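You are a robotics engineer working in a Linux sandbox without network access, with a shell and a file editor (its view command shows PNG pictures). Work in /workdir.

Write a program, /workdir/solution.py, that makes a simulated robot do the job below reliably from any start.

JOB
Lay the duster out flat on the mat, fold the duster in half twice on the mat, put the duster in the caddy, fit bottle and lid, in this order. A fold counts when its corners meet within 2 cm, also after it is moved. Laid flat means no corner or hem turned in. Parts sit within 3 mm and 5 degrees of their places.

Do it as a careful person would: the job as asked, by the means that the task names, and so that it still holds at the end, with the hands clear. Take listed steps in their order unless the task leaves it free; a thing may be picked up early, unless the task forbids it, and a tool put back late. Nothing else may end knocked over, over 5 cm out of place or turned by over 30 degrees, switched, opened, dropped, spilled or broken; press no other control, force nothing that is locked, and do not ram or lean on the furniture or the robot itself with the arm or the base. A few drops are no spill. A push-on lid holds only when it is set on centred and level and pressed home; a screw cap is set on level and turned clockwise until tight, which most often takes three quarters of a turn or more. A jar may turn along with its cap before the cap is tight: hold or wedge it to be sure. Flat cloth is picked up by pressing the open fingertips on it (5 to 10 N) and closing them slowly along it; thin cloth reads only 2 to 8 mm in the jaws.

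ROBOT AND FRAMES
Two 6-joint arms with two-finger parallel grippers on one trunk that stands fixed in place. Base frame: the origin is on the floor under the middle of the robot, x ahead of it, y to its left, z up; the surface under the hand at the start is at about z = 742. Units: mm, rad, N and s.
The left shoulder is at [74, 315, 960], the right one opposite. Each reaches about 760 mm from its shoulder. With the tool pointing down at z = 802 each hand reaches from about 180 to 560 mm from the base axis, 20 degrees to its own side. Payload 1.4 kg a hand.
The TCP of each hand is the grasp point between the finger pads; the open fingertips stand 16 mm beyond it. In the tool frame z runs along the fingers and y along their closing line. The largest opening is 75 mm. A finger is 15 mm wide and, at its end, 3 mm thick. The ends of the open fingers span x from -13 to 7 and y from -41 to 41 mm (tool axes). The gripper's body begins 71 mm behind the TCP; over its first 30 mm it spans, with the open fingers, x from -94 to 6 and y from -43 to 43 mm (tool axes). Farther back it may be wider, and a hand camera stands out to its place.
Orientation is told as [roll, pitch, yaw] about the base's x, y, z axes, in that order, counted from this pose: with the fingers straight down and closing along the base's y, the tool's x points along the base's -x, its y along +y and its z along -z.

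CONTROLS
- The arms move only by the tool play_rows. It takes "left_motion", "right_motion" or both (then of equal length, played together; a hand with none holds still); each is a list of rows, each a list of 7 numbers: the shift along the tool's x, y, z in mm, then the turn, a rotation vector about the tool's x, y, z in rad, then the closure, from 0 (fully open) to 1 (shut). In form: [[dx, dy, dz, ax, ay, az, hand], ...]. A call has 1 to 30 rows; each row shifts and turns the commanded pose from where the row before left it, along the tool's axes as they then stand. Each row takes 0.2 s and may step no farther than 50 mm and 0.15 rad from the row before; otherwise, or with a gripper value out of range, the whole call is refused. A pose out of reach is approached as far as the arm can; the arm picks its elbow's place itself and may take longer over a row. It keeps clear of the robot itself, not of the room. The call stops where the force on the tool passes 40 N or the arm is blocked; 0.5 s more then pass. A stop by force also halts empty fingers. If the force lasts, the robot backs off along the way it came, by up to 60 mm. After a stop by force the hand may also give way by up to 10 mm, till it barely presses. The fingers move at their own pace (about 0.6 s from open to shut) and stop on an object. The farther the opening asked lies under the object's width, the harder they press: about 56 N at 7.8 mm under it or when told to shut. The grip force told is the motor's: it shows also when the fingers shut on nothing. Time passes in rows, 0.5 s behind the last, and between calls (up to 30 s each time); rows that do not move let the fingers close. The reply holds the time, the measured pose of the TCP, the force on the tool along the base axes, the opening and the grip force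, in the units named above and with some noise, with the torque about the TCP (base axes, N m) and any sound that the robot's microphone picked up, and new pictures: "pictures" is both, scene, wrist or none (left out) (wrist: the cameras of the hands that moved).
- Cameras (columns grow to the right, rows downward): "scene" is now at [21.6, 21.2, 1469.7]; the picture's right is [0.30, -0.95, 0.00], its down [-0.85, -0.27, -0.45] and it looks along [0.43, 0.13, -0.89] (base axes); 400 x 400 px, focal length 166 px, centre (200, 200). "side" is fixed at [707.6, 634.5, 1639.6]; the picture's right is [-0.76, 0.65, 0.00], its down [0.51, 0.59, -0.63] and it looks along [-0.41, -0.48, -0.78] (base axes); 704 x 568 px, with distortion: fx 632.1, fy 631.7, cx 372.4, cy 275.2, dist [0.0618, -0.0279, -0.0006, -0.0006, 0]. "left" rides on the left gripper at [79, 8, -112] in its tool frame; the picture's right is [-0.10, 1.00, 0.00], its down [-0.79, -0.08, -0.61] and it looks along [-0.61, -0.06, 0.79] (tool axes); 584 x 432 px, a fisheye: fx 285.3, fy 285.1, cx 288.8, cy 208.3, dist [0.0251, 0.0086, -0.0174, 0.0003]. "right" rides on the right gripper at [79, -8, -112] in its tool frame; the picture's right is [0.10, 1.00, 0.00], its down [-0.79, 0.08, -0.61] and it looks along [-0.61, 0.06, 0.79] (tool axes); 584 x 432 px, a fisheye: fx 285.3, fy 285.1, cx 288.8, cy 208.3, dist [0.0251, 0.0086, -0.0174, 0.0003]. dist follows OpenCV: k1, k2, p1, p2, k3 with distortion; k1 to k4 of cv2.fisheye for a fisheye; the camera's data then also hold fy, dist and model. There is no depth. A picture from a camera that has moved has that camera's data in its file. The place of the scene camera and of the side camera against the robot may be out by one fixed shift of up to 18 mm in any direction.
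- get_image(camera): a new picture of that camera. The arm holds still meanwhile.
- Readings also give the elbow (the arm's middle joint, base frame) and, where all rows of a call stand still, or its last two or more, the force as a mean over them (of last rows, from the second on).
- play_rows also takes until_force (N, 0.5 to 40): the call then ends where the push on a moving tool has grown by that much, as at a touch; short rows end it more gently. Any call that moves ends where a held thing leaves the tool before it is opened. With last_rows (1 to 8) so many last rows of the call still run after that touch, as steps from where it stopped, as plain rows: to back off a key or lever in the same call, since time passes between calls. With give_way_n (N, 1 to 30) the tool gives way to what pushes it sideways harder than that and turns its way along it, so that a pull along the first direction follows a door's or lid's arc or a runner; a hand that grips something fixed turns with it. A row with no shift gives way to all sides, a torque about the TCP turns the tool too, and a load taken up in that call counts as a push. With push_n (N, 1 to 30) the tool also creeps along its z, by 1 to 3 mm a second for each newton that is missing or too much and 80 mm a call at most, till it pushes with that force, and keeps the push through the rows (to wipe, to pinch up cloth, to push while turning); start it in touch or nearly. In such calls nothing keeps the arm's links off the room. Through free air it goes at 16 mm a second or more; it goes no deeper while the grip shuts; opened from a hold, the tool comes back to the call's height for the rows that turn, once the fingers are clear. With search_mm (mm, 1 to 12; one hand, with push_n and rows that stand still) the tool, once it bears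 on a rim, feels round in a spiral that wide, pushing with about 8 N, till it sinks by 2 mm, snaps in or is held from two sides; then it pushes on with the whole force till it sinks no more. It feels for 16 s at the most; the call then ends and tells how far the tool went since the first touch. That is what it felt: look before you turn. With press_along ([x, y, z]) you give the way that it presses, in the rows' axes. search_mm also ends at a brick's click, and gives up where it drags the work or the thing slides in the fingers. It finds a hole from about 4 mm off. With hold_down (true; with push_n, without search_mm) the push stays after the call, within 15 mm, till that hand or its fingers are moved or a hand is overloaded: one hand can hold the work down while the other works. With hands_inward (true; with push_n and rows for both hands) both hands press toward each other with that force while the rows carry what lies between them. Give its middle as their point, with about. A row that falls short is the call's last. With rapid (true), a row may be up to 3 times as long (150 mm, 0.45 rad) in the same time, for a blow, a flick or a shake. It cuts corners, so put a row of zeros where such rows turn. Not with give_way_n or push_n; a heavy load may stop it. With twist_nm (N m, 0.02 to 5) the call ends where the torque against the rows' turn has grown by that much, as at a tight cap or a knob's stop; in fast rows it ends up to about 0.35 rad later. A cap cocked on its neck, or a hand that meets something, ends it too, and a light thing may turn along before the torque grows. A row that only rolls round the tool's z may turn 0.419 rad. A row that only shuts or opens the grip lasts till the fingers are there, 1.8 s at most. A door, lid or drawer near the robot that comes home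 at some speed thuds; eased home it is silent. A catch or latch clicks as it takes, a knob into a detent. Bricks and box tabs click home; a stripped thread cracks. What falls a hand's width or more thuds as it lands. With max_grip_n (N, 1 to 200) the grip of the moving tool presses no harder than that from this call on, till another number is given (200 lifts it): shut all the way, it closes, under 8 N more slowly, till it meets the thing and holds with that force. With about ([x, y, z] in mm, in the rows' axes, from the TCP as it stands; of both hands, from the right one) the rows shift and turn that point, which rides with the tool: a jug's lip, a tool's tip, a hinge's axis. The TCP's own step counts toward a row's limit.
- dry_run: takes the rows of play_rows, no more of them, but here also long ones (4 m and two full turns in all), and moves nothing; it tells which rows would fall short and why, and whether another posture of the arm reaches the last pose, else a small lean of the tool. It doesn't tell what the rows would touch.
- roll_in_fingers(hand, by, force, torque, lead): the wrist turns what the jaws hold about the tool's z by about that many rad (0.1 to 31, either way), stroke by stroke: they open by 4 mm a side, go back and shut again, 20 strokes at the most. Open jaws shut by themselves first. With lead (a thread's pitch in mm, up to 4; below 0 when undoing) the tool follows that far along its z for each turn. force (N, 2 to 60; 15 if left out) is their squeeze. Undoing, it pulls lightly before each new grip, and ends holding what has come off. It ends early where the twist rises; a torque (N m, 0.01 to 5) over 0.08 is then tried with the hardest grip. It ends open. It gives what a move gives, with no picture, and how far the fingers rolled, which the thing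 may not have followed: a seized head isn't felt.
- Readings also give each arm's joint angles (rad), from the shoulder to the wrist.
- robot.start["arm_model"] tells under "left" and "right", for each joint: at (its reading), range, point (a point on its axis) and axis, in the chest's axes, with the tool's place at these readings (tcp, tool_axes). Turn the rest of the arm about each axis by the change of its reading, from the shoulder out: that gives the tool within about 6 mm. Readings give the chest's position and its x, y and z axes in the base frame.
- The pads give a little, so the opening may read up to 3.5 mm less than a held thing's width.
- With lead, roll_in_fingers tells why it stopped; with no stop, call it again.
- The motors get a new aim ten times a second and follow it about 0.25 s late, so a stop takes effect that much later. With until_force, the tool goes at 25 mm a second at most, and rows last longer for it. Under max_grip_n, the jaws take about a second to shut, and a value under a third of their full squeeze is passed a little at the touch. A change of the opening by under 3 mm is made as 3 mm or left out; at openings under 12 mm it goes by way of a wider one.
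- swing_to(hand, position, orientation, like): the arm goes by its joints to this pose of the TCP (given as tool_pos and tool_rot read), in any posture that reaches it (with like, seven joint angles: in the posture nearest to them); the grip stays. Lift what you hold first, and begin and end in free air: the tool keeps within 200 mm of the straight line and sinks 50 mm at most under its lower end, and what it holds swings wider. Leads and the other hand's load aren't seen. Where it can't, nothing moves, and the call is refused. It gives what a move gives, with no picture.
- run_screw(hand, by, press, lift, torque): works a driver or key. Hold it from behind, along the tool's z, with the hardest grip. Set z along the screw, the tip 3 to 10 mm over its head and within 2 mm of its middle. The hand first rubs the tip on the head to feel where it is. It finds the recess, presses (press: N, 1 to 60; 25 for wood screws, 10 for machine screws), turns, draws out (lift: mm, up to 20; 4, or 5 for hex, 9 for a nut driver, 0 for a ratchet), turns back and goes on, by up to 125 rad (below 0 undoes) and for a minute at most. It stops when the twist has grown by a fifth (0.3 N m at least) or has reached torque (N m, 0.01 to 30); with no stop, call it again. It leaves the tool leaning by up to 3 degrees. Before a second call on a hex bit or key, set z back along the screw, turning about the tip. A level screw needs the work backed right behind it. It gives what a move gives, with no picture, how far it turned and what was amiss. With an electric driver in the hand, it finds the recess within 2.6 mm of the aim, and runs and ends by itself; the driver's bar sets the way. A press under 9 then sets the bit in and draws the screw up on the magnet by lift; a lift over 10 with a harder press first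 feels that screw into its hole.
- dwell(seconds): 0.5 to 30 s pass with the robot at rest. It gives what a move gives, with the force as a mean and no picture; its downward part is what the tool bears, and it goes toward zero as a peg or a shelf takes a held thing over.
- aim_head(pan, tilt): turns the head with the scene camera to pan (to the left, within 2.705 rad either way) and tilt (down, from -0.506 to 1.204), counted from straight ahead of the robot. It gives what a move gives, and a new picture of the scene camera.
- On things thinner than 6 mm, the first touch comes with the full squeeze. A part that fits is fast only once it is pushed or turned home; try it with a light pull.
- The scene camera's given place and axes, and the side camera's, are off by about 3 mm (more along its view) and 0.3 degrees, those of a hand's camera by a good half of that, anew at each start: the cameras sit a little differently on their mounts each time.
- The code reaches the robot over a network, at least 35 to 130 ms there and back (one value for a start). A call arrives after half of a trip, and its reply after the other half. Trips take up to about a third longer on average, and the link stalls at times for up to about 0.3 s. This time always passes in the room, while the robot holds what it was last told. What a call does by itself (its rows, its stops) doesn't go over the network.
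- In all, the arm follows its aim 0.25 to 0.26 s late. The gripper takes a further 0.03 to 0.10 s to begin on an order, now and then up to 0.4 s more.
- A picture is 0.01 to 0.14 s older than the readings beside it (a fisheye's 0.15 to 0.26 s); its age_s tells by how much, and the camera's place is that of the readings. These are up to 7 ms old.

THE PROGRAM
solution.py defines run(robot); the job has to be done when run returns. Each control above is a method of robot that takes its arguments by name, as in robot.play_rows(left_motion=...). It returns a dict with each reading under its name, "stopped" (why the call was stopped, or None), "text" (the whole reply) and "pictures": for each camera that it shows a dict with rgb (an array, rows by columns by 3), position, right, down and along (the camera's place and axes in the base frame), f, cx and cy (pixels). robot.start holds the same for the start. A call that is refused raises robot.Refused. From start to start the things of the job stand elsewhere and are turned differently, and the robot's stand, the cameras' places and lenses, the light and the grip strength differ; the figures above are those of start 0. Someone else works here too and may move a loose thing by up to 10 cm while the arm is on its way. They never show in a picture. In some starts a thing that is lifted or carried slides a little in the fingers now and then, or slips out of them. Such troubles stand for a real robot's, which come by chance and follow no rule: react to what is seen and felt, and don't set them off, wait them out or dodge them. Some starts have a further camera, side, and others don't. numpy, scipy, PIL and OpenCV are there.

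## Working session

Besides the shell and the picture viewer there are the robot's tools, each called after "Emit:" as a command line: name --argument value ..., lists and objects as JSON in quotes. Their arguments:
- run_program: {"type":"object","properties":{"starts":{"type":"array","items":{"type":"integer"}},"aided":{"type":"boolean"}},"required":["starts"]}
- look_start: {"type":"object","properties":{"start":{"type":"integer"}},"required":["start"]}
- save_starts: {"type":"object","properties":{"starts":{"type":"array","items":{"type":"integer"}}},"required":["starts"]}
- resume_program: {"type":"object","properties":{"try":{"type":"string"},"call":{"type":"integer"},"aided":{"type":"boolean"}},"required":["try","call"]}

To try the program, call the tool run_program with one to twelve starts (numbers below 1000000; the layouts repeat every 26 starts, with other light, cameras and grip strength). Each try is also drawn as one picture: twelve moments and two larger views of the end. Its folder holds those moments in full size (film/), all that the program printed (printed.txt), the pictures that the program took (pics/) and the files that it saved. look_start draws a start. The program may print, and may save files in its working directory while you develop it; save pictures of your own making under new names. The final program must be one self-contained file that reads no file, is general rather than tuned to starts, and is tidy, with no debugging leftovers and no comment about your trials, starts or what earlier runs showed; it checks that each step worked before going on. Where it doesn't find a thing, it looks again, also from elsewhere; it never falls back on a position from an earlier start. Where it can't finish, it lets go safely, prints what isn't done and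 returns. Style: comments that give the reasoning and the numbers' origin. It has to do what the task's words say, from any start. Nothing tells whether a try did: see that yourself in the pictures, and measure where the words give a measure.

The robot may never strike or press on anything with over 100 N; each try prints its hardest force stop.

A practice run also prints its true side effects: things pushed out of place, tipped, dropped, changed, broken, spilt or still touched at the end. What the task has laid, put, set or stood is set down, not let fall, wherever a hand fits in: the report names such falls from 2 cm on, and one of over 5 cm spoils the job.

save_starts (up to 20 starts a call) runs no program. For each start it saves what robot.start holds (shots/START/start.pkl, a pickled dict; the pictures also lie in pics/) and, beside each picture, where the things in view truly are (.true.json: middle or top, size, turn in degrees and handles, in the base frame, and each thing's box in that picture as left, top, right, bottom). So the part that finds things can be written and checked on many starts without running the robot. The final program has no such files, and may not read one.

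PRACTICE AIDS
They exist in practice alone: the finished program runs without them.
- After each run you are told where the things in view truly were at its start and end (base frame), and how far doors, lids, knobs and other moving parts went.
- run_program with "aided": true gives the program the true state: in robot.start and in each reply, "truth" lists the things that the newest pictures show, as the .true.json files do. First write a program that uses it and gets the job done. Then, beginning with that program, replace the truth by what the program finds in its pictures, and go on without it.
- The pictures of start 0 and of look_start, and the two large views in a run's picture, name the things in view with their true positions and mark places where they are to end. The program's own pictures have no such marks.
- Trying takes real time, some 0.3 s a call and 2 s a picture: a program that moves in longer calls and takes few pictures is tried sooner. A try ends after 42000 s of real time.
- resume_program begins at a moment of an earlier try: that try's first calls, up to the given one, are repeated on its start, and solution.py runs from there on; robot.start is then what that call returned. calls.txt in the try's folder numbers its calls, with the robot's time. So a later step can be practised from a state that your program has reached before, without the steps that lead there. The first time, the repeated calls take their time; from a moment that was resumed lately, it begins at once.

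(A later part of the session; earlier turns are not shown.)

```bash
cd /workdir && cat src/p03_arm.py
```

```text
# ----------------------------------------------------------------------------
# The arms: self-calibration on the mat, and moves that allow for friction
# ----------------------------------------------------------------------------

class Calibration:
    """Kalman filter for how an arm truly stands, given its readings.

    The readings are off by up to 6 degrees. Every hand picture that shows the
    mat's edges tells the camera's true pose, and so trains this model. All
    places in the program are thereby counted from the mat.

    Unknowns, as (mean, spread), from fits of this model to the arms:"""

    PRIOR = np.array(
        [(0, .015), (0, .02), (0, .02), (0, .05), (0, .05), (0, .06)]              # joint offsets, rad
        + [(.42, .15), (.08, .05), (.05, .05), (.07, .1), (.15, .1), (.12, .1)]    # twist per rad of lag
        + [(0, 1e-6), (.0008, .0005), (0, .0015), (.007, .004), (.008, .01), (.004, .01)]  # sag per N m
        + [(0, 1.5), (0, 1.5), (0, 4), (0, .003), (0, .003), (0, .003)]            # tool shift and turn
        + [(6, 14), (0, 14), (0, 5), (0, .008), (-.015, .008)])                    # base shift and lean
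    UNMODELLED = np.diag(np.square([0.8, 0.8, 0.6, 0.002, 0.002, 0.002]))          # what such fits leave

    def __init__(self, hand):
        self.hand = hand
        self.mean = self.PRIOR[:, 0].copy()
        self.cov = np.diag(self.PRIOR[:, 1] ** 2)

    def pose(self, q, lag):
        """The true TCP and tool axes, and how they change with the unknowns."""
        p, rot, points, axes = forward(self.hand, q)
        # Rough masses (kg) of the links and the hand; only the trend with posture matters.
        masses = [(1, points[1:3].mean(0), 1.2), (2, points[2:4].mean(0), 1.0),
                  (4, points[4], 0.85), (5, p - rot @ (30, 0, 95), 0.8)]
        load = 9.81e-3 * sum(m * (np.arange(6) <= link) * cross2(c - points, axes) for link, c, m in masses)
        m = self.mean
        p, rot, points, axes = forward(self.hand, q + m[:6] + m[6:12] * lag + m[12:18] * load)
        joints = np.vstack([np.cross(axes, p - points).T, axes.T])
        arm, lean = p + rot @ m[18:21] - points[0], turn([m[27], m[28], 0])
        base = np.vstack([np.c_[np.eye(3), np.cross(np.eye(3)[:2], arm).T], np.c_[np.zeros((3, 3)), np.eye(3)[:, :2]]])
        slope = np.hstack([joints, joints * lag, joints * load, np.kron(np.eye(2), rot), base])
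        return points[0] + m[24:27] + lean @ arm, lean @ rot @ turn(m[21:24]), slope

    def joints_for(self, p, rot):
        """The readings at which the tool truly has this pose. At an end stop it gives up 1 degree rather than 1 mm."""
        q, weights = np.clip(inverse(self.hand, p, rot)[0], JOINT_MIN, JOINT_MAX), np.repeat((1, 57), 3)
        for _ in range(6):
            true_p, true_rot, slope = self.pose(q, np.zeros(6))
            error = weights * np.r_[p - true_p, turn_vector(rot @ true_rot.T)]
            bounds = np.maximum(JOINT_MIN - q, -0.3), np.minimum(JOINT_MAX - q, 0.3)
            step = lsq_linear(weights[:, None] * slope[:, :6], error, bounds, method="bvls").x
            q = q + step
            if norm(step) < 0.002:
                break
        return q

    def correct(self, view, read, q, lag, mat):
        """Gives the view its true place, and the tool's as view.tool; learns from the mat's edges, if given."""
        p, rot, slope = self.pose(q, lag)
        offset, mount = read[1].T @ (view.p - read[0]), read[1].T @ view.rot
        rays = []
        if mat is not None:
            rays = view.rays(mat_border(view))
            rays = rays[np.abs(mat.outside(border_misfit(mat, MAT_Z, rays, p + rot @ offset, rot @ mount)[1])) < 90]
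        spread = slope @ self.cov @ slope.T + self.UNMODELLED
        whiten = np.linalg.cholesky(np.linalg.inv(spread)).T
        x, view.support = np.zeros(6), 0

        def misfit(x):
            tool = turn(x[3:]) @ rot
            return view.focal[0] * border_misfit(mat, MAT_Z, rays, p + x[:3] + tool @ offset, tool @ mount)[0]

        def slope_at(x):
            steps = np.diag([0.1] * 3 + [0.0003] * 3)
            return np.array([(misfit(x + s) - misfit(x - s)) / (2 * s.sum()) for s in steps]).T

        if len(rays) >= 30:
            # Neighbouring border points err together, so each counts as if good to 1 px only.
            first = np.clip(view.focal[0] * np.sqrt(np.trace(spread[3:, 3:])) + 2, 3, 25)
            for width in np.repeat(np.geomspace(first, 0.7, 5), 3):
                r, grad = misfit(x), slope_at(x)
                # What hides the mat gives false edges inside it, never outside.
                weight = 1 / (1 + (r / width / np.where(r > 0, 1 + width / 8, 1)) ** 2) ** 2 / max(width / 2, 1) ** 2
                info = grad.T @ (weight[:, None] * grad)
                pull = grad.T @ (weight * (grad @ x - r))
                x = np.linalg.solve(info + whiten.T @ whiten, pull)
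            r = misfit(x)
            support = int(np.sum(np.abs(r) < 0.8))
            if support >= max(25, 0.4 * len(r)) and np.mean(r > 2.5) < 0.08 and norm(whiten @ x) < 7:
                view.support = support
                gain = self.cov @ slope.T @ whiten.T @ whiten
                self.mean += gain @ x
                self.cov -= gain @ (spread - np.linalg.inv(info + whiten.T @ whiten)) @ gain.T
            else:
                x = np.zeros(6)
        view.tool = p + x[:3], turn(x[3:]) @ rot
        view.p, view.rot = view.tool[0] + view.tool[1] @ offset, view.tool[1] @ mount
        view.surprise = x


class Arm:
    # Friction leaves each joint about this far short of its command (readings against commands).
    FRICTION = np.array([0.005, 0.018, 0.016, 0.011, 0.010, 0.009])
    STIFFNESS = np.array([80.0, 80.0, 80.0, 10.0, 10.0, 10.0])   # N m / rad; agrees with the force readings

    def __init__(self, hand, reply):
        self.hand = hand
        self.calibration = Calibration(hand)
        self.closure = 0.0
        self.grip = None    # how it pinches the duster, while it does
        self.in_step = True     # whether the commanded pose is known exactly
        self.take(reply)
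        self.anchor()

    def take(self, reply):
        rot = Rotation.from_euler("xyz", reply[self.hand + "_tool_rot"]).as_matrix() @ FINGERS_DOWN
        self.read = np.array(reply[self.hand + "_tool_pos"], float), rot
        self.q = inverse(self.hand, *self.read)[0]
        self.width, self.joints = reply[self.hand + "_width"], list(reply[self.hand + "_joint angles"])
        self.squeeze = reply[self.hand + "_finger_force"]
        self.force = np.array(reply.get(self.hand + "_mean force", reply[self.hand + "_force"]), float)

    def anchor(self):
        """Takes the present readings for the commanded pose."""
        self.sent, self.aim, self.lead = self.read, self.q.copy(), np.zeros(6)
        self.goal = self.pose()
        self.stance = stance_of(*self.goal)

    def lag(self):
        return np.clip(self.q - inverse(self.hand, *self.sent)[0], -0.04, 0.04)

    def pose(self):
        return self.calibration.pose(self.q, self.lag())[:2]

    def tips(self):
        p, rot = self.pose()
        return p + rot @ (-3, 0, TIP)

    def command(self, q):
        """Joint command that brings the arm to q: it leads by the friction, the way each joint goes."""
        step = q - self.aim
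        moving = np.abs(step) > 0.0015
        self.lead = np.where(moving, np.sign(step) * self.FRICTION, self.lead)
        self.aim = np.where(moving, q, self.aim)
        return np.clip(q + self.lead, JOINT_MIN - 0.03, JOINT_MAX + 0.03)

    def pushing(self, pose, force, point=(-3, 0, TIP)):
        """Joint command for a pose in which a point of the tool bears on something: it bends the soft joints just so far."""
        self.goal, q = pose, self.calibration.joints_for(*pose)
        p, rot, points, axes = forward(self.hand, q)
        return self.command(q + np.cross(axes, p + rot @ point - points) @ force / 1000 / self.STIFFNESS)

    def row_to(self, q, closure):
        p, rot = forward(self.hand, q)[:2]
        row = [*(self.sent[1].T @ (p - self.sent[0])), *turn_vector(self.sent[1].T @ rot), closure]
        self.sent = p, rot
        return [float(v) for v in row]


def rest_stance(hand):
    """Up and out to the side, out of the other hand's way and of the head's view."""
    return Stance((280, 400 * SIDE[hand], 965), 0, 0.15)


def raised(hand, p, rot):
    """This pose moved up over everything on the table, and inward where the reach asks for it."""
    inward = -at(along(bearing(hand, p)), 0)
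    for back in range(0, 120, 15):
        higher = at(p, max(p[2], 915)) + back * inward
        if reaches(hand, higher, rot, spare=5, margin=0):
            return higher, rot
    return p, rot


def rows_needed(hand, q0, q1):
    """A row may go 50 mm and 0.15 rad at most; the fastest eighth of the move sets the pace.

    Shoulder and elbow lift the arm's weight, and fall behind if asked for more than 0.1 rad a row."""
    poses = [forward(hand, q)[:2] for q in np.linspace(q0, q1, 9)]
    pace = max(max(norm(p1 - p0) / 46, norm(turn_vector(rot0.T @ rot1)) / 0.138)
               for (p0, rot0), (p1, rot1) in zip(poses, poses[1:]))
    return max(1, int(np.ceil(8 * pace)), int(np.ceil((np.abs(q1 - q0) / (.14, .1, .1, .16, .16, .16)).max())))


def straight(starts, legs):
    """The hands' stances at each row on straight lines; each leg is ({hand: stance}, mm to a row)."""
    for goals, step in legs:
        # The yaw is counted from the arm's bearing, so it never passes the last joint's end stops.
        ends = {hand: [np.r_[s.tips, wrap(s.yaw - bearing(hand, s.tips)), s.pitch, s.roll] for s in (starts[hand], goal)]
                for hand, goal in goals.items()}
        count = int(np.ceil(max(max(norm((b - a)[:3]) / step, norm((b - a)[3:]) / 0.12, 1) for a, b in ends.values())))
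        for share in np.arange(1, count + 1) / count:
            between = {hand: a + share * (b - a) for hand, (a, b) in ends.items()}
            yield {hand: Stance(x[:3], x[3] + bearing(hand, x), *x[4:]) for hand, x in between.items()}
        starts = goals


class Rig:
    """Both arms and the cameras. Poses given to it are true ones: (TCP, tool axes)."""

    def __init__(self, robot):
        self.robot = robot
        self.arms = {hand: Arm(hand, robot.start) for hand in SIDE}
        self.mat = self.caddy = None
        self.floor = None   # the part of the mat that is clear of other things
        self.room = {}      # boxes to keep out of, by name, as (footprint, top)

    def take(self, reply):
        for arm in self.arms.values():
            arm.take(reply)
        return reply

    def angles(self, hand):
        return inverse(hand, *self.arms[hand].goal)[0]

    def room_gap(self, hand, q):
        """How clear one arm is of the table, the boxes and the robot's body."""
        shape = balls(hand, q)
        gaps = [body_gap(hand, q), (shape[1:, 2] - shape[1:, 3]).min() - MAT_Z]
        for square, top in self.room.values():
            gaps.append((np.hypot(square.distance(shape), np.maximum(shape[:, 2] - top, 0)) - shape[:, 3]).min())
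        return min(gaps)

    def arms_gap(self, angles):
        """How clear the arms are of each other with these hands at these joint angles, and the other as it stands.

        The robot refuses a row by its own readings, so those must be clear too; 12 mm are for the commands' lead."""
        angles = {hand: angles[hand] if hand in angles else self.angles(hand) for hand in SIDE}
        least = gap(*(balls(hand, q) for hand, q in angles.items()))
        if least < 60:
            errors = {hand: arm.calibration.mean for hand, arm in self.arms.items()}
            least = min(least + 6, gap(*(balls(hand, q - errors[hand][:6]) - np.r_[errors[hand][24:27], 0]
                                         for hand, q in angles.items())))
        return least - 12

    def clearance(self, angles):
        return min(self.arms_gap(angles), *(self.room_gap(hand, q) for hand, q in angles.items()))

    def stance_gap(self, *steps):
        """The least clearance in mm over these {hand: stance}."""
        return min(self.clearance(angles_of(poses_of(stances))) for stances in steps)

    def kept_apart(self, stances):
        """Where the arms would meet, these hands lean away from each other until they don't."""
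        left, right = (stances.get(hand, arm.stance).tips for hand, arm in self.arms.items())
        inward, best = unit(unit((right - left)[:2]) + (0, -1)), (-np.inf, stances)
        for lean in np.arange(0, 0.9, 0.04):
            leant = {hand: stance.swung(SIDE[hand] * lean * inward) for hand, stance in stances.items()}
            best = max(best, (self.arms_gap(angles_of(poses_of(leant))), leant), key=lambda b: b[0])
            if best[0] >= 0:
                break
        return best[1]

    def play(self, commands, still=0, **options):
        """Plays joint commands, given for each hand as a list of (angles, closure)."""
        steps = {hand: [] for hand in commands}
        last = {hand: inverse(hand, *self.arms[hand].sent)[0] for hand in commands}
        for step in zip(*commands.values()):
            parts = 1 if options.get("rapid") else max(rows_needed(hand, last[hand], q) for hand, (q, _) in zip(commands, step))
            for hand, (q, closure) in zip(commands, step):
                steps[hand] += [(between, closure) for between in np.linspace(last[hand], q, parts + 1)[1:]]
                last[hand], self.arms[hand].closure = q, closure
        for hand in commands:
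            steps[hand] += [(last[hand], self.arms[hand].closure)] * still
        count = max(map(len, steps.values()))
        for first in range(0, count, 30):
            rows = {hand + "_motion": [self.arms[hand].row_to(*step) for step in steps[hand][first:first + 30]]
                    for hand in commands}
            reply = self.take(self.robot.play_rows(**rows, **options))
            # A row that falls short ends the call as well, but is told under a name of its own.
            stopped = reply["stopped"] or next((name for name in reply if "out of reach" in name), None)
            if not stopped:
                continue
            say('SHORT', [reply[n] for n in reply if 'out of reach' in n], 'gap', self.arms_gap({h: a.q + a.calibration.mean[:6] for h, a in self.arms.items()}), [np.round(a.q, 3).tolist() for a in self.arms.values()]) #DEV
            for arm in self.arms.values():     # after a stop the robot commands the pose that it measures
                arm.sent, arm.in_step = arm.read if arm.hand in commands else arm.sent, False
            if "left the tool" not in stopped or any(self.arms[hand].grip is None for hand in commands):
                for hand in commands:
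                    self.arms[hand].anchor()
                raise Knocked(stopped)
            # Cloth that shifts between closing jaws stops a call too, so go on; the caller checks its grip.
            row = re.search(r"row (\d+)", stopped)
            done = min(first + (int(row.group(1)) if row else 30), count - 1)
            return self.play({hand: steps[hand][done:] for hand in commands}, **options)

    def fall_into_step(self, hand):
        """Rows only shift the commanded pose. After a call was cut short, this tells the robot the pose itself."""
        arm = self.arms[hand]
        angles = Rotation.from_matrix(arm.sent[1] @ FINGERS_DOWN).as_euler("xyz")
        try:
            before = arm.read[0] #DEV
            self.take(self.robot.swing_to(hand=hand, position=arm.sent[0].tolist(), orientation=angles.tolist(), like=arm.joints))
            say('INSTEP', hand, arm.read[0] - before) #DEV
            arm.in_step = True
        except self.robot.Refused as refusal:
            print("swing_to:", refusal)

    def follow(self, path, still=0, **options):
        """Goes by the joints through a list of {hand: pose}, a row or more to each."""
        commands = {}
        for hand, goal in path[-1].items():
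            arm = self.arms[hand]
            commands[hand] = [(arm.command(arm.calibration.joints_for(*poses[hand])), arm.closure) for poses in path]
            arm.goal = goal
        self.play(commands, still, **options)

    def parted(self, poses):
        """Poses a little way off, to which these hands get with the arms drawing apart from the start."""
        start = angles_of(poses)

        def moved(hand, outward, up):
            q = inverse(hand, poses[hand][0] + up * UP, poses[hand][1])[0]
            return q - (outward, 0, 0, 0, 0, 0)

        def merit(end):
            steps = [{hand: start[hand] + share * (q - start[hand]) for hand, q in end.items()} for share in (0.1, 0.4, 1)]
            room = min(0, *(self.room_gap(hand, q) for step in steps for hand, q in step.items()))
            return np.dot([self.arms_gap(step) for step in steps], (6, 1, 0.3)) + 8 * room

        ways = [[moved(hand, outward, up) for outward in (0, 0.2) for up in (0, 40) if up or not outward or p[2] > 790]
                for hand, (p, _) in poses.items()]
        best = max((dict(zip(poses, ends)) for ends in product(*ways)), key=merit)
        return {hand: forward(hand, q)[:2] for hand, q in best.items()}

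    def swing(self, goals, still=0):
        """By the joints to these poses or stances, round about if the straight way is not clear."""
        poses = {hand: goal.pose(hand) if isinstance(goal, Stance) else goal for hand, goal in goals.items()}
        now, first = {hand: self.arms[hand].goal for hand in goals}, []

        def aside(where):
            return {hand: stance_of(*pose).moved((0, 55 * SIDE[hand], 45)).pose(hand) for hand, pose in where.items()}

        def least_gap(route):
            stops = [np.array([*angles_of(stop).values()]) for stop in [now] + route + [poses]]
            return min(self.clearance(dict(zip(poses, q))) for a, b in zip(stops, stops[1:]) for q in np.linspace(a, b, 12))

        if self.arms_gap({}) < -5:  # from so near, the robot lets the arms only part
            now = self.parted(now)
            first = [now]
        rest = {hand: rest_stance(hand).pose(hand) for hand in goals}
        risen, above = ({hand: raised(hand, *where[hand]) for hand in goals} for where in (now, poses))
        routes = [[], [above], [risen], [risen, above], [aside(poses)], [aside(now)], [aside(now), aside(poses)],
                  [risen, aside(above), aside(poses)], [aside(now), aside(risen), aside(above), aside(poses)]]
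        routes += [[risen, {**risen, hand: above[hand]}, above] for hand in goals]
        routes += [[aside(risen), rest, {**rest, hand: aside(above)[hand]}, aside(above)] for hand in goals]
        enough = min(5, *(self.clearance(angles_of(end)) - 3 for end in (now, poses)))
        route = next((route for route in routes if least_gap(route) >= enough), None)
        if route is None:
            route = max(routes, key=least_gap)
            say('tight swing', least_gap(route), enough) #DEV
            if least_gap(route) < min(enough - 5, -18):   # more than the balls and boxes have to spare
                raise Failed("no clear way for the arm")
        for hand, goal in goals.items():
            self.arms[hand].stance = goal if isinstance(goal, Stance) else stance_of(*goal)
        self.follow(first + route + [poses], still)
        for hand in goals:
            if not self.arms[hand].in_step:
                self.fall_into_step(hand)
                self.follow([{hand: poses[hand]}], still)

    def line(self, *legs, still=0, **options):
        """Straight from stance to stance; each leg is ({hand: stance}, mm to a row)."""
        steps = [self.kept_apart(stances) for stances in straight({hand: arm.stance for hand, arm in self.arms.items()}, legs)]
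        for hand, stance in steps[-1].items():
            self.arms[hand].stance = stance
        self.follow([poses_of(stances) for stances in steps], still, **options)

    def shifted(self, hands, shift):
        return {hand: self.arms[hand].stance.moved(shift) for hand in hands}

    def press(self, hands, force, still=1):
        """Leans the fingertips on what is under them."""
        self.play({hand: [(self.arms[hand].pushing(self.arms[hand].goal, -share * force * UP), self.arms[hand].closure)
                          for share in (0.5, 1)] for hand in hands}, still)

    def rub(self, shifts, widths, force, rows, still=1):
        """Slides the hands by these shifts with a downward force, while the jaws go to these openings."""
        commands = {}
        for hand, shift in shifts.items():
            arm = self.arms[hand]
            closures = np.linspace(arm.closure, 1 - widths[hand] / OPENING, rows + 1)[1:]
            # Small steps under 12 mm would go by way of a wider opening, so that part is one step.
            closures[:-1] = np.minimum(closures[:-1], 0.8)
            start, step, commands[hand] = arm.stance, arm.grip.step * (closures[-1] > 0.9), []
            for row, closure in enumerate(closures, 1):
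                arm.stance = start.moved(shift * row / rows)
                if step:
                    arm.stance.roll = np.arcsin(step / max(OPENING * (1 - closure), 10 + 1.5 * abs(step)))
                # A row that only works the jaws may last 1.8 s; with a hair of roll it lasts 0.2 s.
                hair = (0, 0, 0, 0, 0, 0.002 * ((rows - row) % 2))
                commands[hand].append((arm.pushing(arm.stance.pose(hand), -force * UP) + hair, float(closure)))
        self.play(commands, still)

    def slide(self, legs, force):
        """Drags the fingertips over the mat with a downward force; each leg is a shift for each hand.

        The soft wrists would trail by 2 cm, so the commands also allow for friction of 0.6 times that force."""
        commands = {hand: [] for hand in legs[0]}
        for shifts in legs:
            rows = int(np.ceil(max(map(norm, shifts.values())) / 7))
            for hand, shift in shifts.items():
                arm = self.arms[hand]
                for _ in range(rows):
                    arm.stance = arm.stance.moved(at(shift / rows, 0))
                    commands[hand].append((arm.pushing(arm.stance.pose(hand), force * at(0.6 * unit(shift), -1)), arm.closure))
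        self.play(commands, still=1)

    def settle(self, hands, within=2.0, tries=3):
        """Takes out what friction has left between each hand and its goal."""
        for _ in range(tries):
            commands = {}
            for hand in hands:
                arm = self.arms[hand]
                p, rot = arm.pose()
                if norm(p - arm.goal[0]) + 100 * norm(turn_vector(rot @ arm.goal[1].T)) <= within + 0.5:
                    continue
                error = arm.calibration.joints_for(*arm.goal) - arm.calibration.joints_for(p, rot)
                lead, way = inverse(hand, *arm.sent)[0] - arm.q, np.sign(error)
                # A joint that is pushed the right way already needs the rest of the way on top;
                # one that must turn back needs its friction the other way as well.
                moving = np.abs(error) > np.array([1, 1, 1, 2, 2, 4]) * 0.001
                arm.lead = np.where(moving, way * np.maximum(way * lead, 0.85 * Arm.FRICTION), lead)
                arm.aim = arm.q + error * moving
                commands[hand] = [(arm.aim + arm.lead, arm.closure)]
            if not commands:
                return
            self.play(commands, still=1)

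    def grip(self, widths, still=0, **options):
        """Moves the jaws to these openings; the row lasts until they are there."""
        self.play({hand: [(inverse(hand, *self.arms[hand].sent)[0], 1 - width / OPENING)]
                   for hand, width in widths.items()}, still, **options)

    def look(self, hand, learn=True):
        """A picture from a hand at rest, with its true place. learn=False leaves the calibration alone."""
        arm = self.arms[hand]
        for _ in range(4):
            view = View(self.robot.get_image(camera=hand)["pictures"][hand])
            # A picture is older than its given place, so it is of use only if the arm had come to rest.
            if norm(view.p - arm.read[0] - arm.read[1] @ hand_camera(hand)[0]) < 2.5:
                break
            say('stale', norm(view.p - arm.read[0] - arm.read[1] @ hand_camera(hand)[0])) #DEV
            self.take(self.robot.dwell(seconds=0.5))
        arm.calibration.correct(view, arm.read, arm.q, arm.lag(), self.mat if learn else None)
        rows, cols = view.rgb.shape[:2]
        covered = behind_gripper(np.stack(np.meshgrid(np.arange(cols), np.arange(rows)), -1), arm.width).astype(np.uint8)
        for *centre, radius in balls(OTHER[hand], self.angles(OTHER[hand])):
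            size = view.focal[0] * (radius + 15) / max(norm(centre - view.p), 100)
            cv2.circle(covered, tuple(int(x) for x in view.project(centre)[0]), int(size), 1, -1)
        view.covered = covered > 0
        return view
```

```bash
cd /workdir && cat src/p07_pinching.py && cat e17b.py
```

```text
# ----------------------------------------------------------------------------
# Pinching the duster
# ----------------------------------------------------------------------------

PRESS = 6.0         # N; the task says 5 to 10
HELD = 0.9          # empty jaws read 0, one doubled layer about 1.6 mm
# Ways to pinch a corner, closing along one of its hems: how far the jaws' middle is along
# that hem and in from it, and their opening. The next is tried when one gets no hold.
PINCHES = [(25, 15, 42), (30, 17, 46), (39, 16, 44)]
PITCHES = sorted(np.arange(-0.5, 0.81, 0.1), key=abs)


def survey(rig, hands, square, distance=420):
    """Looks at the duster where it should be, and again from elsewhere if part of it is hidden; None if it is not on the mat."""
    duster, views = None, []
    for _ in range(3):
        views += look_at(rig, hands, spread_over(square, MAT_Z), distance, unlike=views)
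        try:
            duster = Duster(views[-len(hands):], rig.mat.centre)
        except Failed:
            square, distance = rig.mat, 480
            continue
        if duster.unseen < 15 or len(hands) == 1:
            break
        square = Square(duster.centre, 0, np.abs(duster.border - duster.centre).max())
    return duster


def stances_at(rig, hand, tips, yaws, pitches=PITCHES):
    """Ways to set both fingertips down at this place at about one of these yaws, as (cost, stance), the best first.

    Far places need the hand swung forward, which works only when it faces away from its shoulder."""
    found, home = [], bearing(hand, tips)
    wanted = wrap(np.array(yaws) - home)
    for yaw in {*np.clip(wanted[:, None] + (0, 0.2, -0.2, 0.45, -0.45, 0.8, -0.8), -1.8, 1.8).ravel()}:
        for pitch in pitches:
            # A swung hand stands on one edge of its fingers, which should be the one at this place.
            edge = at(5 * np.clip(pitch / 0.15, -1, 1) * along(home + yaw), 6 * abs(np.sin(pitch)))
            stance = Stance(tips + edge, home + yaw, pitch)
            pose = stance.leant(hand, 0)
            if (reaches(hand, *pose, spare=20) and reaches(hand, *stance.moved(25 * UP).leant(hand, 0))
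                    and rig.room_gap(hand, inverse(hand, *pose)[0]) > 0):
                found.append((2.5 * np.abs(yaw - wanted).min() + 0.8 * abs(pitch), stance))
                break
    return sorted(found, key=lambda f: f[0])


class Grip:
    """A hand's way of pinching the duster by a spot of its outline.

    The hand shifts by `draw` while the jaws shut, so that the finger on the
    side of the duster's body stays put and only the other one gathers cloth."""

    def __init__(self, spot, stance, bite, draw, cost, layers=0):
        self.spot, self.bite, self.cost = spot, bite, cost
        self.draw = float(draw @ left_of(along(stance.yaw)))
        # With one finger on the mat and one on so many layers, the hand is rolled to touch with both.
        self.step = 2.0 * layers * np.sign(self.draw)
        self.stance = Stance(stance.tips + layers * UP, stance.yaw, stance.pitch, np.arcsin(self.step / bite))

    def shift(self, stance):
        return at(self.draw * left_of(along(stance.yaw)), 0)

    def shut(self):
        return self.stance.moved(self.shift(self.stance))

    def over(self, height):
        """A swung hand comes down along its fingers."""
        return self.stance.moved(at(-max(self.stance.pitch, 0) * max(height - 12, 0) * along(self.stance.yaw), height))

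    def approach(self):
        return self.over(75).moved(at(-12 * along(self.stance.yaw), 0))

    def overhang(self, way):
        """How far the spot lies beyond the shut jaws in this direction, as the cloth lay."""
        return float((self.spot.tip - self.shut().tips)[:2] @ way)


def grips_at(rig, hand, spot, offset, closing, bite, drawn=False, cost=0.0, layers=0):
    """Grips at an offset from the spot that close along a direction, the best first."""
    tips = at(spot.tip[:2] + offset, MAT_Z)
    if any(box.distance(tips) < bite / 2 + 8 for box, _ in rig.room.values()):
        return []
    return [Grip(spot, stance, bite, drawn * bite / 2 * closing, cost + more, layers)
            for more, stance in stances_at(rig, hand, tips, heading(closing) + np.array([-0.5, 0.5]) * np.pi)]


def spot_grips(rig, hand, spot, style=0, toward=None):
    """Grips for a corner or a point of a hem, the best first; `toward` is the way to the other hand.

    The weave bends easily only along the hems, so the jaws close along one: if they can,
    across the way to the other hand, as the ridge in them would else run on as a long pleat."""
    reach, inset, bite = PINCHES[style]
    if not isinstance(spot, Corner):
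        return grips_at(rig, hand, spot, -inset * spot.out, left_of(spot.out), bite)
    if spot.angle < 1.1:    # several layers rolled to a point
        return grips_at(rig, hand, spot, -32 * spot.out, left_of(spot.out), 45)
    grips = []
    for way, run, side in zip(spot.ways, spot.runs, (1, -1)):
        offset = (reach + inset * max(1 / np.tan(spot.angle), 0)) * way + side * inset * left_of(way)
        cost = 0.6 * ramp(run, 70, 30) + (0 if toward is None else 2.5 * abs(way @ unit(toward)))
        grips += grips_at(rig, hand, spot, offset, way, bite, drawn=True, cost=cost)
    return sorted(grips, key=lambda grip: grip.cost)


def grips_gap(rig, grips):
    """The least clearance on the way down to these grips and while they shut."""
    return rig.stance_gap(*({hand: stage(grip) for hand, grip in grips.items()}
                            for stage in (Grip.approach, lambda grip: grip.stance, Grip.shut)))


def holding(rig):
    return [hand for hand, arm in rig.arms.items() if arm.grip and arm.closure == 1 and HELD < arm.width < 24]


def find_again(view, spot):
    """How far from where it was seen before a close look shows the spot; None if the duster is not there."""
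    sighting, shifts = Sighting(view, spot.tip, 90), []
    if isinstance(spot, Corner):
        for other in sighting.corners:
            point, miss = meeting((spot.eye, other.eye), (spot.tip, other.tip))
            level = view.on_plane(view.project(other.tip), spot.tip[2])[0]
            # Two looks from much the same side don't tell the height.
            crossed = norm(np.cross(unit(point - spot.eye), unit(point - other.eye))) > 0.35
            tip = point if crossed and miss < 5 and MAT_Z - 4 < point[2] < MAT_Z + 40 else level
            if other.out @ spot.out > 0.6 and norm(tip[:2] - spot.tip[:2]) < 24:
                shifts.append(at(tip - spot.tip, 0))
    elif not spot.raised:
        steps = np.arange(-20.0, 21.0)
        cells = sighting.cell(spot.tip[:2] + np.outer(steps, spot.out))
        cloth = sighting.cloth[cells]
        edges = np.flatnonzero(cloth[:-1] & ~cloth[1:] & ~sighting.blind[cells][1:])
        shifts = [at(steps[edge] * spot.out, 0) for edge in edges]
    if shifts:
        return min(shifts, key=norm)
    inner, outer = (sighting.cell(spot.tip[:2] + np.outer(reach, spot.out)) for reach in ((-14, -32), (22, 45)))
    return np.zeros(3) if (sighting.cloth | sighting.hidden)[inner].any() and not sighting.cloth[outer].all() else None


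def pinch(rig, grips, force=PRESS, lift=30):
    """Pinches up the duster with {hand: grip}, and tells which hands got hold of it.

    Someone may have moved it while the arm was on its way, so each hand looks again from close by."""
    for hand, grip in grips.items():
        rig.arms[hand].closure, rig.arms[hand].grip = 1 - grip.bite / OPENING, grip
    rig.swing({hand: grip.approach() for hand, grip in grips.items()}, still=3)
    shifts = {hand: find_again(rig.look(hand), grip.spot) if grip.spot else np.zeros(3) for hand, grip in grips.items()}
    if any(shift is None for shift in shifts.values()):
        raise Failed("the duster is no longer where it was")

    def over(height):
        return {hand: grip.over(height).moved(shifts[hand]) for hand, grip in grips.items()}

    rig.line((over(40), 25), (over(12), 14), still=1)
    rig.settle(grips, tries=1)
    rig.line((over(2), 10))
    rig.press(grips, force)
    dev_pinch(rig, grips, shifts) #DEV
    rig.rub({hand: grip.shift(grip.stance) for hand, grip in grips.items()}, dict.fromkeys(grips, 0.0), force, 6, still=2)
    rig.line((rig.shifted(grips, 10 * UP), 8), (rig.shifted(grips, lift * UP), 15))
    say('lifted', [rig.arms[h].width for h in grips]) #DEV
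    missed = [hand for hand in grips if hand not in holding(rig)]
    if missed:  # a mere wisp of cloth must not be dragged off
        rig.grip(dict.fromkeys(missed, 30))
    return [hand for hand in grips if hand not in missed]


def take_hold(rig, grips):
    """Pinches; a hand that misses tries the other ways of pinching its spot."""
    pinch(rig, grips)
    for hand, grip in grips.items():
        for style in range(1, len(PINCHES)):
            if hand in holding(rig):
                break
            # Like the first in yaw, as the way on was planned with that.
            choices = [g for g in spot_grips(rig, hand, grip.spot, style) if grips_gap(rig, {hand: g}) > 0]
            if choices:
                pinch(rig, {hand: min(choices, key=lambda g: g.cost + abs(wrap(g.stance.yaw - grip.stance.yaw)))})
    return holding(rig)


def let_go(rig, hands, wider=22):
    """Opens on the mat as the pinch closed, and further, which smooths its ridge out again; then rises."""
    arms = {hand: rig.arms[hand] for hand in hands}
    widths = {hand: min(arm.grip.bite + wider, OPENING) for hand, arm in arms.items()}
    rig.press(hands, 2.5)
    rig.rub({hand: -arm.grip.shift(arm.stance) * widths[hand] / arm.grip.bite for hand, arm in arms.items()}, widths, 2.5, 7)
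    rise(rig, hands)


def rise(rig, hands):
    for hand in hands:
        rig.arms[hand].grip = None
    rig.line((rig.shifted(hands, 20 * UP), 10), (rig.shifted(hands, 100 * UP), 40))


class TwoHands:
    """Both hands on the duster, to be moved and turned as one."""

    def __init__(self, stances):
        self.stances = stances
        left, right = stances["left"].tips, stances["right"].tips
        self.width, self.middle, self.line = norm(left - right), (left + right)[:2] / 2, heading(left - right)

    def yaw(self, hand, place, twist):
        """The hand's yaw, counted from its bearing, when it has turned along with the duster."""
        stance = self.stances[hand]
        home = bearing(hand, stance.tips)
        return wrap(stance.yaw - home) + twist + home - bearing(hand, place)

    def over(self, middle, height, twist, width):
        places = {hand: middle + side * along(self.line + twist) * width / 2 for hand, side in SIDE.items()}
        return {hand: Stance(at(place, MAT_Z + height), bearing(hand, place) + np.clip(self.yaw(hand, place, twist), -1.8, 1.8))
                for hand, place in places.items()}


def set_down(rig):
    """Lowers whatever the hands still hold of the duster, well inside the mat's edges, and lets go."""
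    hands = holding(rig)
    if hands:
        middle = np.mean([rig.arms[hand].stance.tips for hand in hands], axis=0)
        shift = at(rig.floor.nearest(middle, 130) - middle[:2], 0)
        # From over the caddy it must first clear the rim, hanging at full length.
        up = max(1020 - middle[2], 0) * UP if rig.floor.outside(middle) > 20 else 0 * UP
        rig.line((rig.shifted(hands, up), 30), (rig.shifted(hands, up + shift), 30),
                 ({hand: s.raised_to(MAT_Z + 8) for hand, s in rig.shifted(hands, shift).items()}, 20))
        let_go(rig, hands, 0)


def retreat(rig):
    """After a knock or a failed step: lets go, and gets both hands up and away."""
    for attempt in range(4):
        try:
            if attempt < 2:
                set_down(rig)
            rig.grip(dict.fromkeys(SIDE, 55), still=2, max_grip_n=200)
            for arm in rig.arms.values():
                arm.grip = None
            low = [hand for hand, arm in rig.arms.items() if arm.stance.tips[2] < 850]
            if low and (attempt % 2 or rig.arms_gap({}) > -5):
                rig.follow([{hand: backed(rig.arms[hand].goal, distance) for hand in low} for distance in (25, 70)])
            park(rig, SIDE)
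            return
        except Failed as failure:
            print("while backing off:", failure)
            say('FAILED retreat', failure) #DEV
def claim():
    for n in range(99):
        try: os.mkdir('/workdir/q/%d' % n); return n
        except FileExistsError: pass
def xfer(rig, packet, V):
    rig.swing({'left': rest_stance('left')})
    dev_packet(rig, packet, 'before', [])
    hand, caddy, out = "right", rig.caddy, packet.axes[0]
    way = min([*caddy.axes, *-caddy.axes], key=lambda axis: axis[1])
    twist = wrap(heading(way) - heading(out))
    spot = Spot(packet.place((packet.half[0], V.get('side', 0))), out, raised=True)
    bite = V.get('bite', 56)
    grip = min(grips_at(rig, hand, spot, (V.get('clear', 10) - bite / 2) * out, -out, bite, drawn=True, layers=4), default=None,
               key=lambda g: g.cost + 2 * max(abs(wrap(g.stance.yaw + twist)) - 1.6, 0))
    pinch(rig, {hand: grip}, force=V.get('force', 6), lift=10)
    dev_packet(rig, packet, 'held', [hand])
    stance = rig.arms[hand].stance
    L, rho, lag = V.get('L', 125), V.get('rho', 74), V.get('lag', 1.1)
    tail = stance.tips[:2] - L * out
    end = tail - rho * left_of(out) + rho * left_of(way) + L * way
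    ahead = np.clip(cross2(caddy.centre - end, way) / cross2(out, way), 25, 140)
    path = [(stance.tips[:2] + 25 * out, 0)]
    for share in np.linspace(0.1, 1, 10):
        u = along(heading(out) + lag * share * twist)
        path.append((tail + (25 + min(2 * share, 1) * (ahead - 25)) * out - rho * left_of(out) + rho * left_of(u) + L * u, share * twist))
    turned = (path[-1][0] - caddy.centre) @ way + RIM_HALF
    aside = path[-1][0] - caddy.centre - (turned - RIM_HALF) * way
    path += [(caddy.centre + (past - RIM_HALF) * way + aside * ramp(past, 60, min(turned, 0)), twist) for past in np.linspace(turned, 148, 10)[1:]]
    legs, top = [], V.get('top', 818)
    for place, so_far in path:
        past = (place - caddy.centre) @ way + RIM_HALF
        u = along(heading(out) + so_far)
        foremost = past + 25 * (u @ way) + DUSTER / 4 * abs(cross2(u, way))
        z = min(np.interp(foremost, (-70, -12), (V.get('low', 752), top)), np.interp(past, (50, 100, 125, 148), (top, 786, 768, 758)))
        lean = min(np.interp(abs(twist - so_far), (0.5, 1.4), (V.get('lean', 0.9), 0)), np.interp(past, (70, 148), (V.get('lean', 0.9), 0.35)))
        legs.append(({hand: Stance(at(place, z), wrist_yaw(hand, place, stance.yaw + so_far)).swung(-lean * u)}, 12))
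    for a, b in zip([0] + V['cuts'], V['cuts'] + [99]):
        rig.line(*legs[a:b], still=1)
        if b == 99: dev_packet(rig, packet, 'inside' if b in V.get('sides', [99]) else 'carried', [hand])
    rig.rub({hand: at(-10 * way, 3)}, {hand: 26}, 0, 3)
    rise(rig, [hand])
    return way
def nudge(rig, way, V):
    hand = 'right'
    for k in range(V.get('rounds', 3)):
        c = own(rig)[DEV['order']]; top, low = c[3, :2], c[:3, :2].mean(0)
        diag = unit(way + left_of(way)); move = (low + 6 * way - top)
        if norm(move) < 5: break
        start = top + V.get('inset', 42) * diag; move = move * (208 - V.get('inset', 42)) / 208
        start = rig.caddy.nearest(start, 30)
        st = Stance(at(start, 744 + 8), heading(way) + np.pi / 2)
        rig.arms[hand].closure = 1 - V.get('w', 0) / OPENING
        rig.line(({hand: st.moved(70 * UP)}, 30), ({hand: st.moved(22 * UP)}, 15), still=1); rig.settle([hand], tries=1)
        rig.line(({hand: st}, 8)); rig.press([hand], V.get('f', 2.5))
        say('PRESSED', rig.arms[hand].tips(), 'aim', st.tips, 'move', move, 'F', rig.arms[hand].force)
        dev_packet(rig, DEV['box'], 'after', [hand])
        rig.slide([{hand: move}], V.get('f', 2.5))
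        say('SLID', rig.arms[hand].tips(), 'F', rig.arms[hand].force)
        dev_packet(rig, DEV['box'], 'after', [hand])
        rig.line((rig.shifted([hand], 15 * UP), 8), (rig.shifted([hand], 70 * UP), 30), still=2)
        dev_packet(rig, DEV['box'], 'after', [hand])
def run(robot):
    robot = Spy(robot)
    try:
        rig = load_state('/workdir/runs/037_start50/state_2_57.pkl', robot); rig.take(robot.start); DEV['rig'] = rig; DEV['t'] = robot.start['t']; DEV['limit'] = DEV['t']+110
        DEV['side'] = 1; n = claim(); V = VARS[n % len(VARS)]; say('VARIANT', n, V)
        packet = Square((374.7, 24.1), 0.38, (74.1, 73.8))
        way = xfer(rig, packet, V); DEV['box'] = Square(rig.caddy.centre, heading(way), 74); DEV['looks'] = 1; dev_packet(rig, DEV['box'], 'after', ['right']); nudge(rig, way, V)
    except TimeUp: say('TIME UP')
VARS=[dict(cuts=[], sides=[], bite=40, side=-24, rounds=2)]
```

```bash
cd /workdir && cat t44.py fk.py ed.py && cat src/p01_geometry.py
```

```text
from fk import *
import time
for mat in [(380,-50),(380,100),(380,150),(430,0),(430,150),(480,0),(480,50),(480,100),(480,150),(530,100),(530,150)]:
    rig=fake(mat); t=time.time()
    g,d=plan_folds(rig,Square(work_square(rig).centre,0,(147.,147.)))
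    p=Doubling(rig,Square(d.centre,heading(d.way),(72,147.5)))
    c,s=p.astride(p.corner); hem,down=p.hem_from(p.corner); rot=s.pose(p.second)[1]
    print(mat,'%.1fs'%(time.time()-t),p.first,'c',d.centre,'slant %.2f run %d cost %.2f'%(d.slant,d.run,d.cost()),'| dbl %.2f'%p.cost,p.lean,'astride %.2f'%c,'aside %d level %.2f askew %.2f roll %.2f'%((s.tips-p.corner)@hem,rot[:,2]@hem,np.arccos(abs(rot[:,1]@np.cross(hem,down))),rot[2,1]),'gap %d'%rig.stance_gap({p.first:p.lifted,p.second:s}),'watch %.2f'%strain(rig,{p.first:p.lifted,p.second:p.watching()}))
import numpy as np
G={'__name__':'sol'}; exec(compile(open('/workdir/solution.py').read(),'solution.py','exec'),G); globals().update({k:v for k,v in G.items() if k!='__name__'})
G['say']=lambda *a:None
class A: pass
def fake(mat,left=210):
    rig=object.__new__(Rig); rig.mat=Square(mat,0,210); rig.room={'caddy':(Square(np.array(mat)+(-40,-345),0,100),795.)}
    rig.room.update(leaflet_boxes(rig.mat,210)); rig.arms={}
    rig.floor=Square(rig.mat.place((0,(left-210)/2)),0,(210,(left+210)/2))
    for h in SIDE:
        a=A(); a.goal=rest_stance(h).pose(h); a.calibration=Calibration(h); a.calibration.mean[24:26]=0; rig.arms[h]=a
    return rig
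def sub(path, old, new, n=1):
    s=open(path).read(); assert s.count(old)>=1,(path,old); assert n==0 or s.count(old)==n,(path,old,s.count(old)); open(path,'w').write(s.replace(old,new))
def between(path,a,b,new):
    s=open(path).read(); i=s.index(a); j=s.index(b,i) if b else len(s); open(path,'w').write(s[:i]+new+s[j:])
import glob
P={int(f[5:7]):f for f in glob.glob('src/p[0-9]*.py')}
import re
from itertools import product

import cv2
import numpy as np
from scipy import ndimage
from scipy.optimize import least_squares, lsq_linear
from scipy.spatial.transform import Rotation

# ----------------------------------------------------------------------------
# Geometry and kinematics (mm, rad)
# ----------------------------------------------------------------------------

MAT_Z = 742.0       # top of the mat, from the task
TABLE_Z = 740.0     # the mat is 2 mm thick
MAT_HALF = 210.0    # the mat is 420 mm square
TIP = 16.0          # the fingertips stand this far beyond the TCP
OPENING = 75.0
UP = np.array([0.0, 0.0, 1.0])
FINGERS_DOWN = np.diag([-1.0, 1.0, -1.0])   # tool axes at roll = pitch = yaw = 0
SIDE = {"left": 1, "right": -1}
OTHER = {"left": "right", "right": "left"}

# Joint ranges of robot.start["arm_model"] (its third joint is locked and left
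# out), less a margin for the friction lead that is added to every command.
JOINT_MIN = np.array([-2.50, -1.45, 0.60, -1.49, 0.10, -2.00])   # the elbow is straight at 0.24
JOINT_MAX = np.array([2.50, 2.00, 2.95, 1.49, 3.04, 2.00])
SPARE, MARGIN = 14.0, 0.07      # of reach and of each joint's range, as the true arm differs by some mm and degrees


class Failed(Exception):
    """A step cannot be finished; the text says why."""


class Knocked(Failed):
    """The robot stopped a move because the arm met something or lost its load."""


def turn(vector):
    return cv2.Rodrigues(np.array(vector, float))[0]


def turn_vector(matrix):
    return Rotation.from_matrix(matrix).as_rotvec()


def norm(v):
    return float(np.linalg.norm(v))


def unit(v):
    return np.asarray(v, float) / max(norm(v), 1e-9)


def heading(v):
    return float(np.arctan2(v[1], v[0]))


def along(angle):
    return np.array([np.cos(angle), np.sin(angle)])


def left_of(v):
    return np.array([-v[1], v[0]])


def wrap(angle, period=2 * np.pi):
    return (angle + period / 2) % period - period / 2


def at(xy, z):
    return np.array([xy[0], xy[1], z], float)


def ramp(value, bad, good):
    """0 at `bad` and beyond, 1 at `good` and beyond."""
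    return np.clip((value - bad) / (good - bad), 0, 1)


def cross2(a, b):
    return a[..., 0] * b[..., 1] - a[..., 1] * b[..., 0]


def arm_base(hand):
    """Where the first joint's upright axis passes the shoulder's height."""
    return np.array([60.0, 300.0 * SIDE[hand], 960.0])


def forward(hand, q):
    """TCP, tool axes, and a point and the axis of each joint.

    The link lengths are the distances between the axes in arm_model."""
    s = SIDE[hand]
    links = [((0, 0, 0), (0, 0, -s), q[0]),
             ((20, 0, 0), (0, 1, 0), q[1]),
             ((0, 0, 264), (0, 1, 0), q[2] - np.pi / 2),
             ((245, 0, 60), (0, 1, 0), q[3]),
             ((74, 0, 0), (0, 0, s), q[4] - np.pi / 2),
             ((0, 0, 0), (-s, 0, 0), q[5])]
    p, rot, points, axes = arm_base(hand), np.eye(3), [], []
    for offset, axis, angle in links:
        p = p + rot @ offset
        points.append(p)
        axes.append(rot @ axis)
        rot = rot @ turn(np.multiply(axis, angle))
    tool = rot @ np.array([[0, 0, 1], [0, 1, 0], [-1, 0, 0]])
    return p + rot @ (166.3, 0, -44), tool, np.array(points), np.array(axes)


def inverse(hand, p, rot):
    """Joint angles (elbow up) and the reach in mm that is left to spare."""
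    s = SIDE[hand]
    wrist = p - 44 * rot[:, 0] - 166.3 * rot[:, 2] - arm_base(hand)
    azimuth = heading(wrist)
    out = at(along(azimuth), 0)
    across = np.array([-out[1], out[0], 0.0])
    z = rot[:, 2]
    pitch = np.arctan2(-z[2], z @ out)
    r = np.hypot(*wrist[:2]) - 20 - 74 * np.cos(pitch)
    h = wrist[2] + 74 * np.sin(pitch)
    upper, fore, span = 264.0, np.hypot(245, 60), np.hypot(r, h)
    bend = np.arccos(np.clip((span**2 - upper**2 - fore**2) / (2 * upper * fore), -1, 1))
    shoulder = np.arctan2(r, h) - np.arctan2(fore * np.sin(bend), upper + fore * np.cos(bend))
    elbow = bend + np.arctan2(60, 245)
    x0 = -np.sin(pitch) * out - np.cos(pitch) * UP
    y0 = np.array([z[1] * x0[2] - z[2] * x0[1], z[2] * x0[0] - z[0] * x0[2], z[0] * x0[1] - z[1] * x0[0]])
    roll = np.arctan2(rot[:, 0] @ y0, rot[:, 0] @ x0)
    q = [-s * azimuth, shoulder, elbow, pitch - shoulder - elbow + np.pi / 2,
         np.pi / 2 + s * np.arcsin(np.clip(z @ across, -1, 1)), -s * roll]
    return np.array(q), upper + fore - span


def reaches(hand, p, rot, spare=SPARE, margin=MARGIN):
    q, left = inverse(hand, p, rot)
    return left >= spare and np.all(q >= JOINT_MIN + margin) and np.all(q <= JOINT_MAX - margin)


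# Balls that cover a hand, as x, y, z in the tool's axes and radius: from the task's
# figures for the fingers, body and camera, and the pictures for the rest.
HAND_BALLS = np.array([(-8, 0, -22, 24), (-24, 0, -55, 38), (-44, 0, -88, 52), (-44, 52, -80, 26),
                       (-44, -52, -80, 26), (-80, 29, -86, 21), (-80, -29, -86, 21), (-8, 29, -86, 21), (-8, -29, -86, 21),
                       (-44, 0, -135, 40), (35, 0, -118, 22), (84, 0, -116, 24)], float)
FINGER_BALLS = np.array([(-3, 30, 0, 22), (-3, -30, 0, 22), (-25, 44, -45, 26), (-25, -44, -45, 26)], float)   # open


def balls(hand, q):
    """Balls that cover the hand, wrist and arm at these joint angles: x, y, z, radius."""
    p, rot, points, axes = forward(hand, q)
    shoulder, elbow, wrist, last = points[1:5]
    arm = [last, last + 62 * SIDE[hand] * axes[4]] + [*np.linspace(wrist, elbow, 5), (shoulder + elbow) / 2, shoulder]
    radii = [44, 44, 52, 62, 64, 64, 62, 44, 44]    # the forearm is cranked, so it needs larger ones
    return np.vstack([np.c_[p + HAND_BALLS[:, :3] @ rot.T, HAND_BALLS[:, 3]], np.c_[arm, radii]])


def gap(a, b):
    """The least distance between two sets of balls."""
    return float((np.linalg.norm(a[:, None, :3] - b[:, :3], axis=2) - a[:, None, 3] - b[:, 3]).min())


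def body_gap(hand, q):
    """How clear an arm keeps of its own shoulder and of the beam that carries it.

    The robot cuts a move short of these; the sizes are fitted to where dry_run says so."""
    p, rot = forward(hand, q)[:2]
    shape = np.vstack([np.c_[p + FINGER_BALLS[:, :3] @ rot.T, FINGER_BALLS[:, 3]], balls(hand, q)])
    beam = np.hypot(np.maximum(shape[:, 0] - 175, 0), np.maximum(shape[:, 2] - 870, 0)) - shape[:, 3]
    return min(beam[:-1].min(), gap(shape[:len(FINGER_BALLS) + len(HAND_BALLS)], shape[-2:]) - 22)


def bearing(hand, p):
    return heading(np.asarray(p)[:2] - arm_base(hand)[:2])


def facing(yaw, pitch=0.0, roll=0.0):
    """Fingers down, closing across the heading `yaw`, then swung forward by `pitch` and to the left by `roll`.

    The hand's camera is at the back and looks along that heading."""
    return turn(yaw * UP) @ turn([0, -pitch, 0]) @ turn([roll, 0, 0]) @ FINGERS_DOWN


class Stance:
    """Where the middle of the fingertips is (x = -3, z = 16 in the tool) and how the hand faces."""

    def __init__(self, tips, yaw, pitch=0.0, roll=0.0):
        self.tips, self.yaw, self.pitch, self.roll = np.array(tips, float), float(yaw), float(pitch), float(roll)

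    def moved(self, shift):
        return Stance(self.tips + shift, self.yaw, self.pitch, self.roll)

    def raised_to(self, z):
        return self.moved((z - self.tips[2]) * UP)

    def swung(self, way):
        """The fingers swung further toward this level direction, by its length in rad."""
        ahead = along(self.yaw)
        return Stance(self.tips, self.yaw, self.pitch + way @ ahead, self.roll + way @ left_of(ahead))

    def pointing(self):
        return facing(self.yaw, self.pitch, self.roll)[:, 2]

    def leant(self, hand, lean):
        rot = turn(at(lean * along(bearing(hand, self.tips) - np.pi / 2), 0)) @ facing(self.yaw, self.pitch, self.roll)
        return self.tips - rot @ (-3, 0, TIP), rot

    def lean(self, hand):
        """How far the hand must swing away from its shoulder to get there; None if it cannot."""
        for high in np.arange(0, 1.75, 0.1):
            if reaches(hand, *self.leant(hand, high)):
                low = max(high - 0.1, 0)
                for _ in range(5 if high else 0):
                    middle = (low + high) / 2
                    low, high = (low, middle) if reaches(hand, *self.leant(hand, middle)) else (middle, high)
                return high
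        return None

    def eased(self, hand):
        """Turned back about the fingers where the last joint would pass its end stop."""
        stance = self
        for _ in range(3):
            p, rot = stance.leant(hand, 0)
            last = inverse(hand, p, rot)[0][5]
            if abs(last) <= 1.905:
                break
            rot = rot @ turn(SIDE[hand] * (last - np.clip(last, -1.9, 1.9)) * UP)
            stance = stance_of(self.tips - rot @ (-3, 0, TIP), rot)
        return stance

    def pose(self, hand):
        """The tool's pose; for a place that is too far, or too near the robot, at the nearest one that will do."""
        stance = self.eased(hand)
        for _ in range(20):
            pose = stance.leant(hand, 0)
            if inverse(hand, *pose)[1] < SPARE:
                pose = stance.leant(hand, stance.lean(hand) or 0)
            if not reaches(hand, *pose):
                pose = within_range(hand, *pose)
            lacking = -body_gap(hand, inverse(hand, *pose)[0]) if stance.tips[0] < 380 else 0
            if lacking <= 0:
                break
            stance = stance.moved((lacking + 1, 0, 0))
        return pose


def within_range(hand, p, rot):
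    """The nearest pose that the joints allow. The fingertips' place goes first: 1 mm of it counts as 3 degrees."""
    low, high = np.maximum(JOINT_MIN + MARGIN, (-3, -3, 0.72, -3, -3, -3)), JOINT_MAX - MARGIN    # that elbow leaves SPARE
    q, tips = np.clip(inverse(hand, p, rot)[0], low, high), p + rot @ (-3, 0, TIP)
    for _ in range(8):
        place, tool, points, axes = forward(hand, q)
        place = place + tool @ (-3, 0, TIP)
        error, slope = np.r_[tips - place, 20 * turn_vector(rot @ tool.T)], np.vstack([np.cross(axes, place - points).T, 20 * axes.T])
        step = lsq_linear(slope, error, (np.maximum(low - q, -0.25), np.minimum(high - q, 0.25)), method="bvls").x
        q = q + step
        if norm(step) < 0.003:
            break
    return forward(hand, q)[:2]


def backed(pose, distance):
    return pose[0] - distance * pose[1][:, 2], pose[1]


def stance_of(p, rot):
    yaw, back, roll = Rotation.from_matrix(rot @ FINGERS_DOWN).as_euler("ZYX")
    return Stance(p + rot @ (-3, 0, TIP), yaw, -back, roll)


def poses_of(stances):
    return {hand: stance.pose(hand) for hand, stance in stances.items()}


def angles_of(poses):
    return {hand: inverse(hand, *pose)[0] for hand, pose in poses.items()}


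def wrist_yaw(hand, tips, yaw, most=1.8):
    """The yaw nearest to `yaw` that the last joint allows at this place."""
    home = bearing(hand, tips)
    return home + float(np.clip(wrap(yaw - home), -most, most))
```

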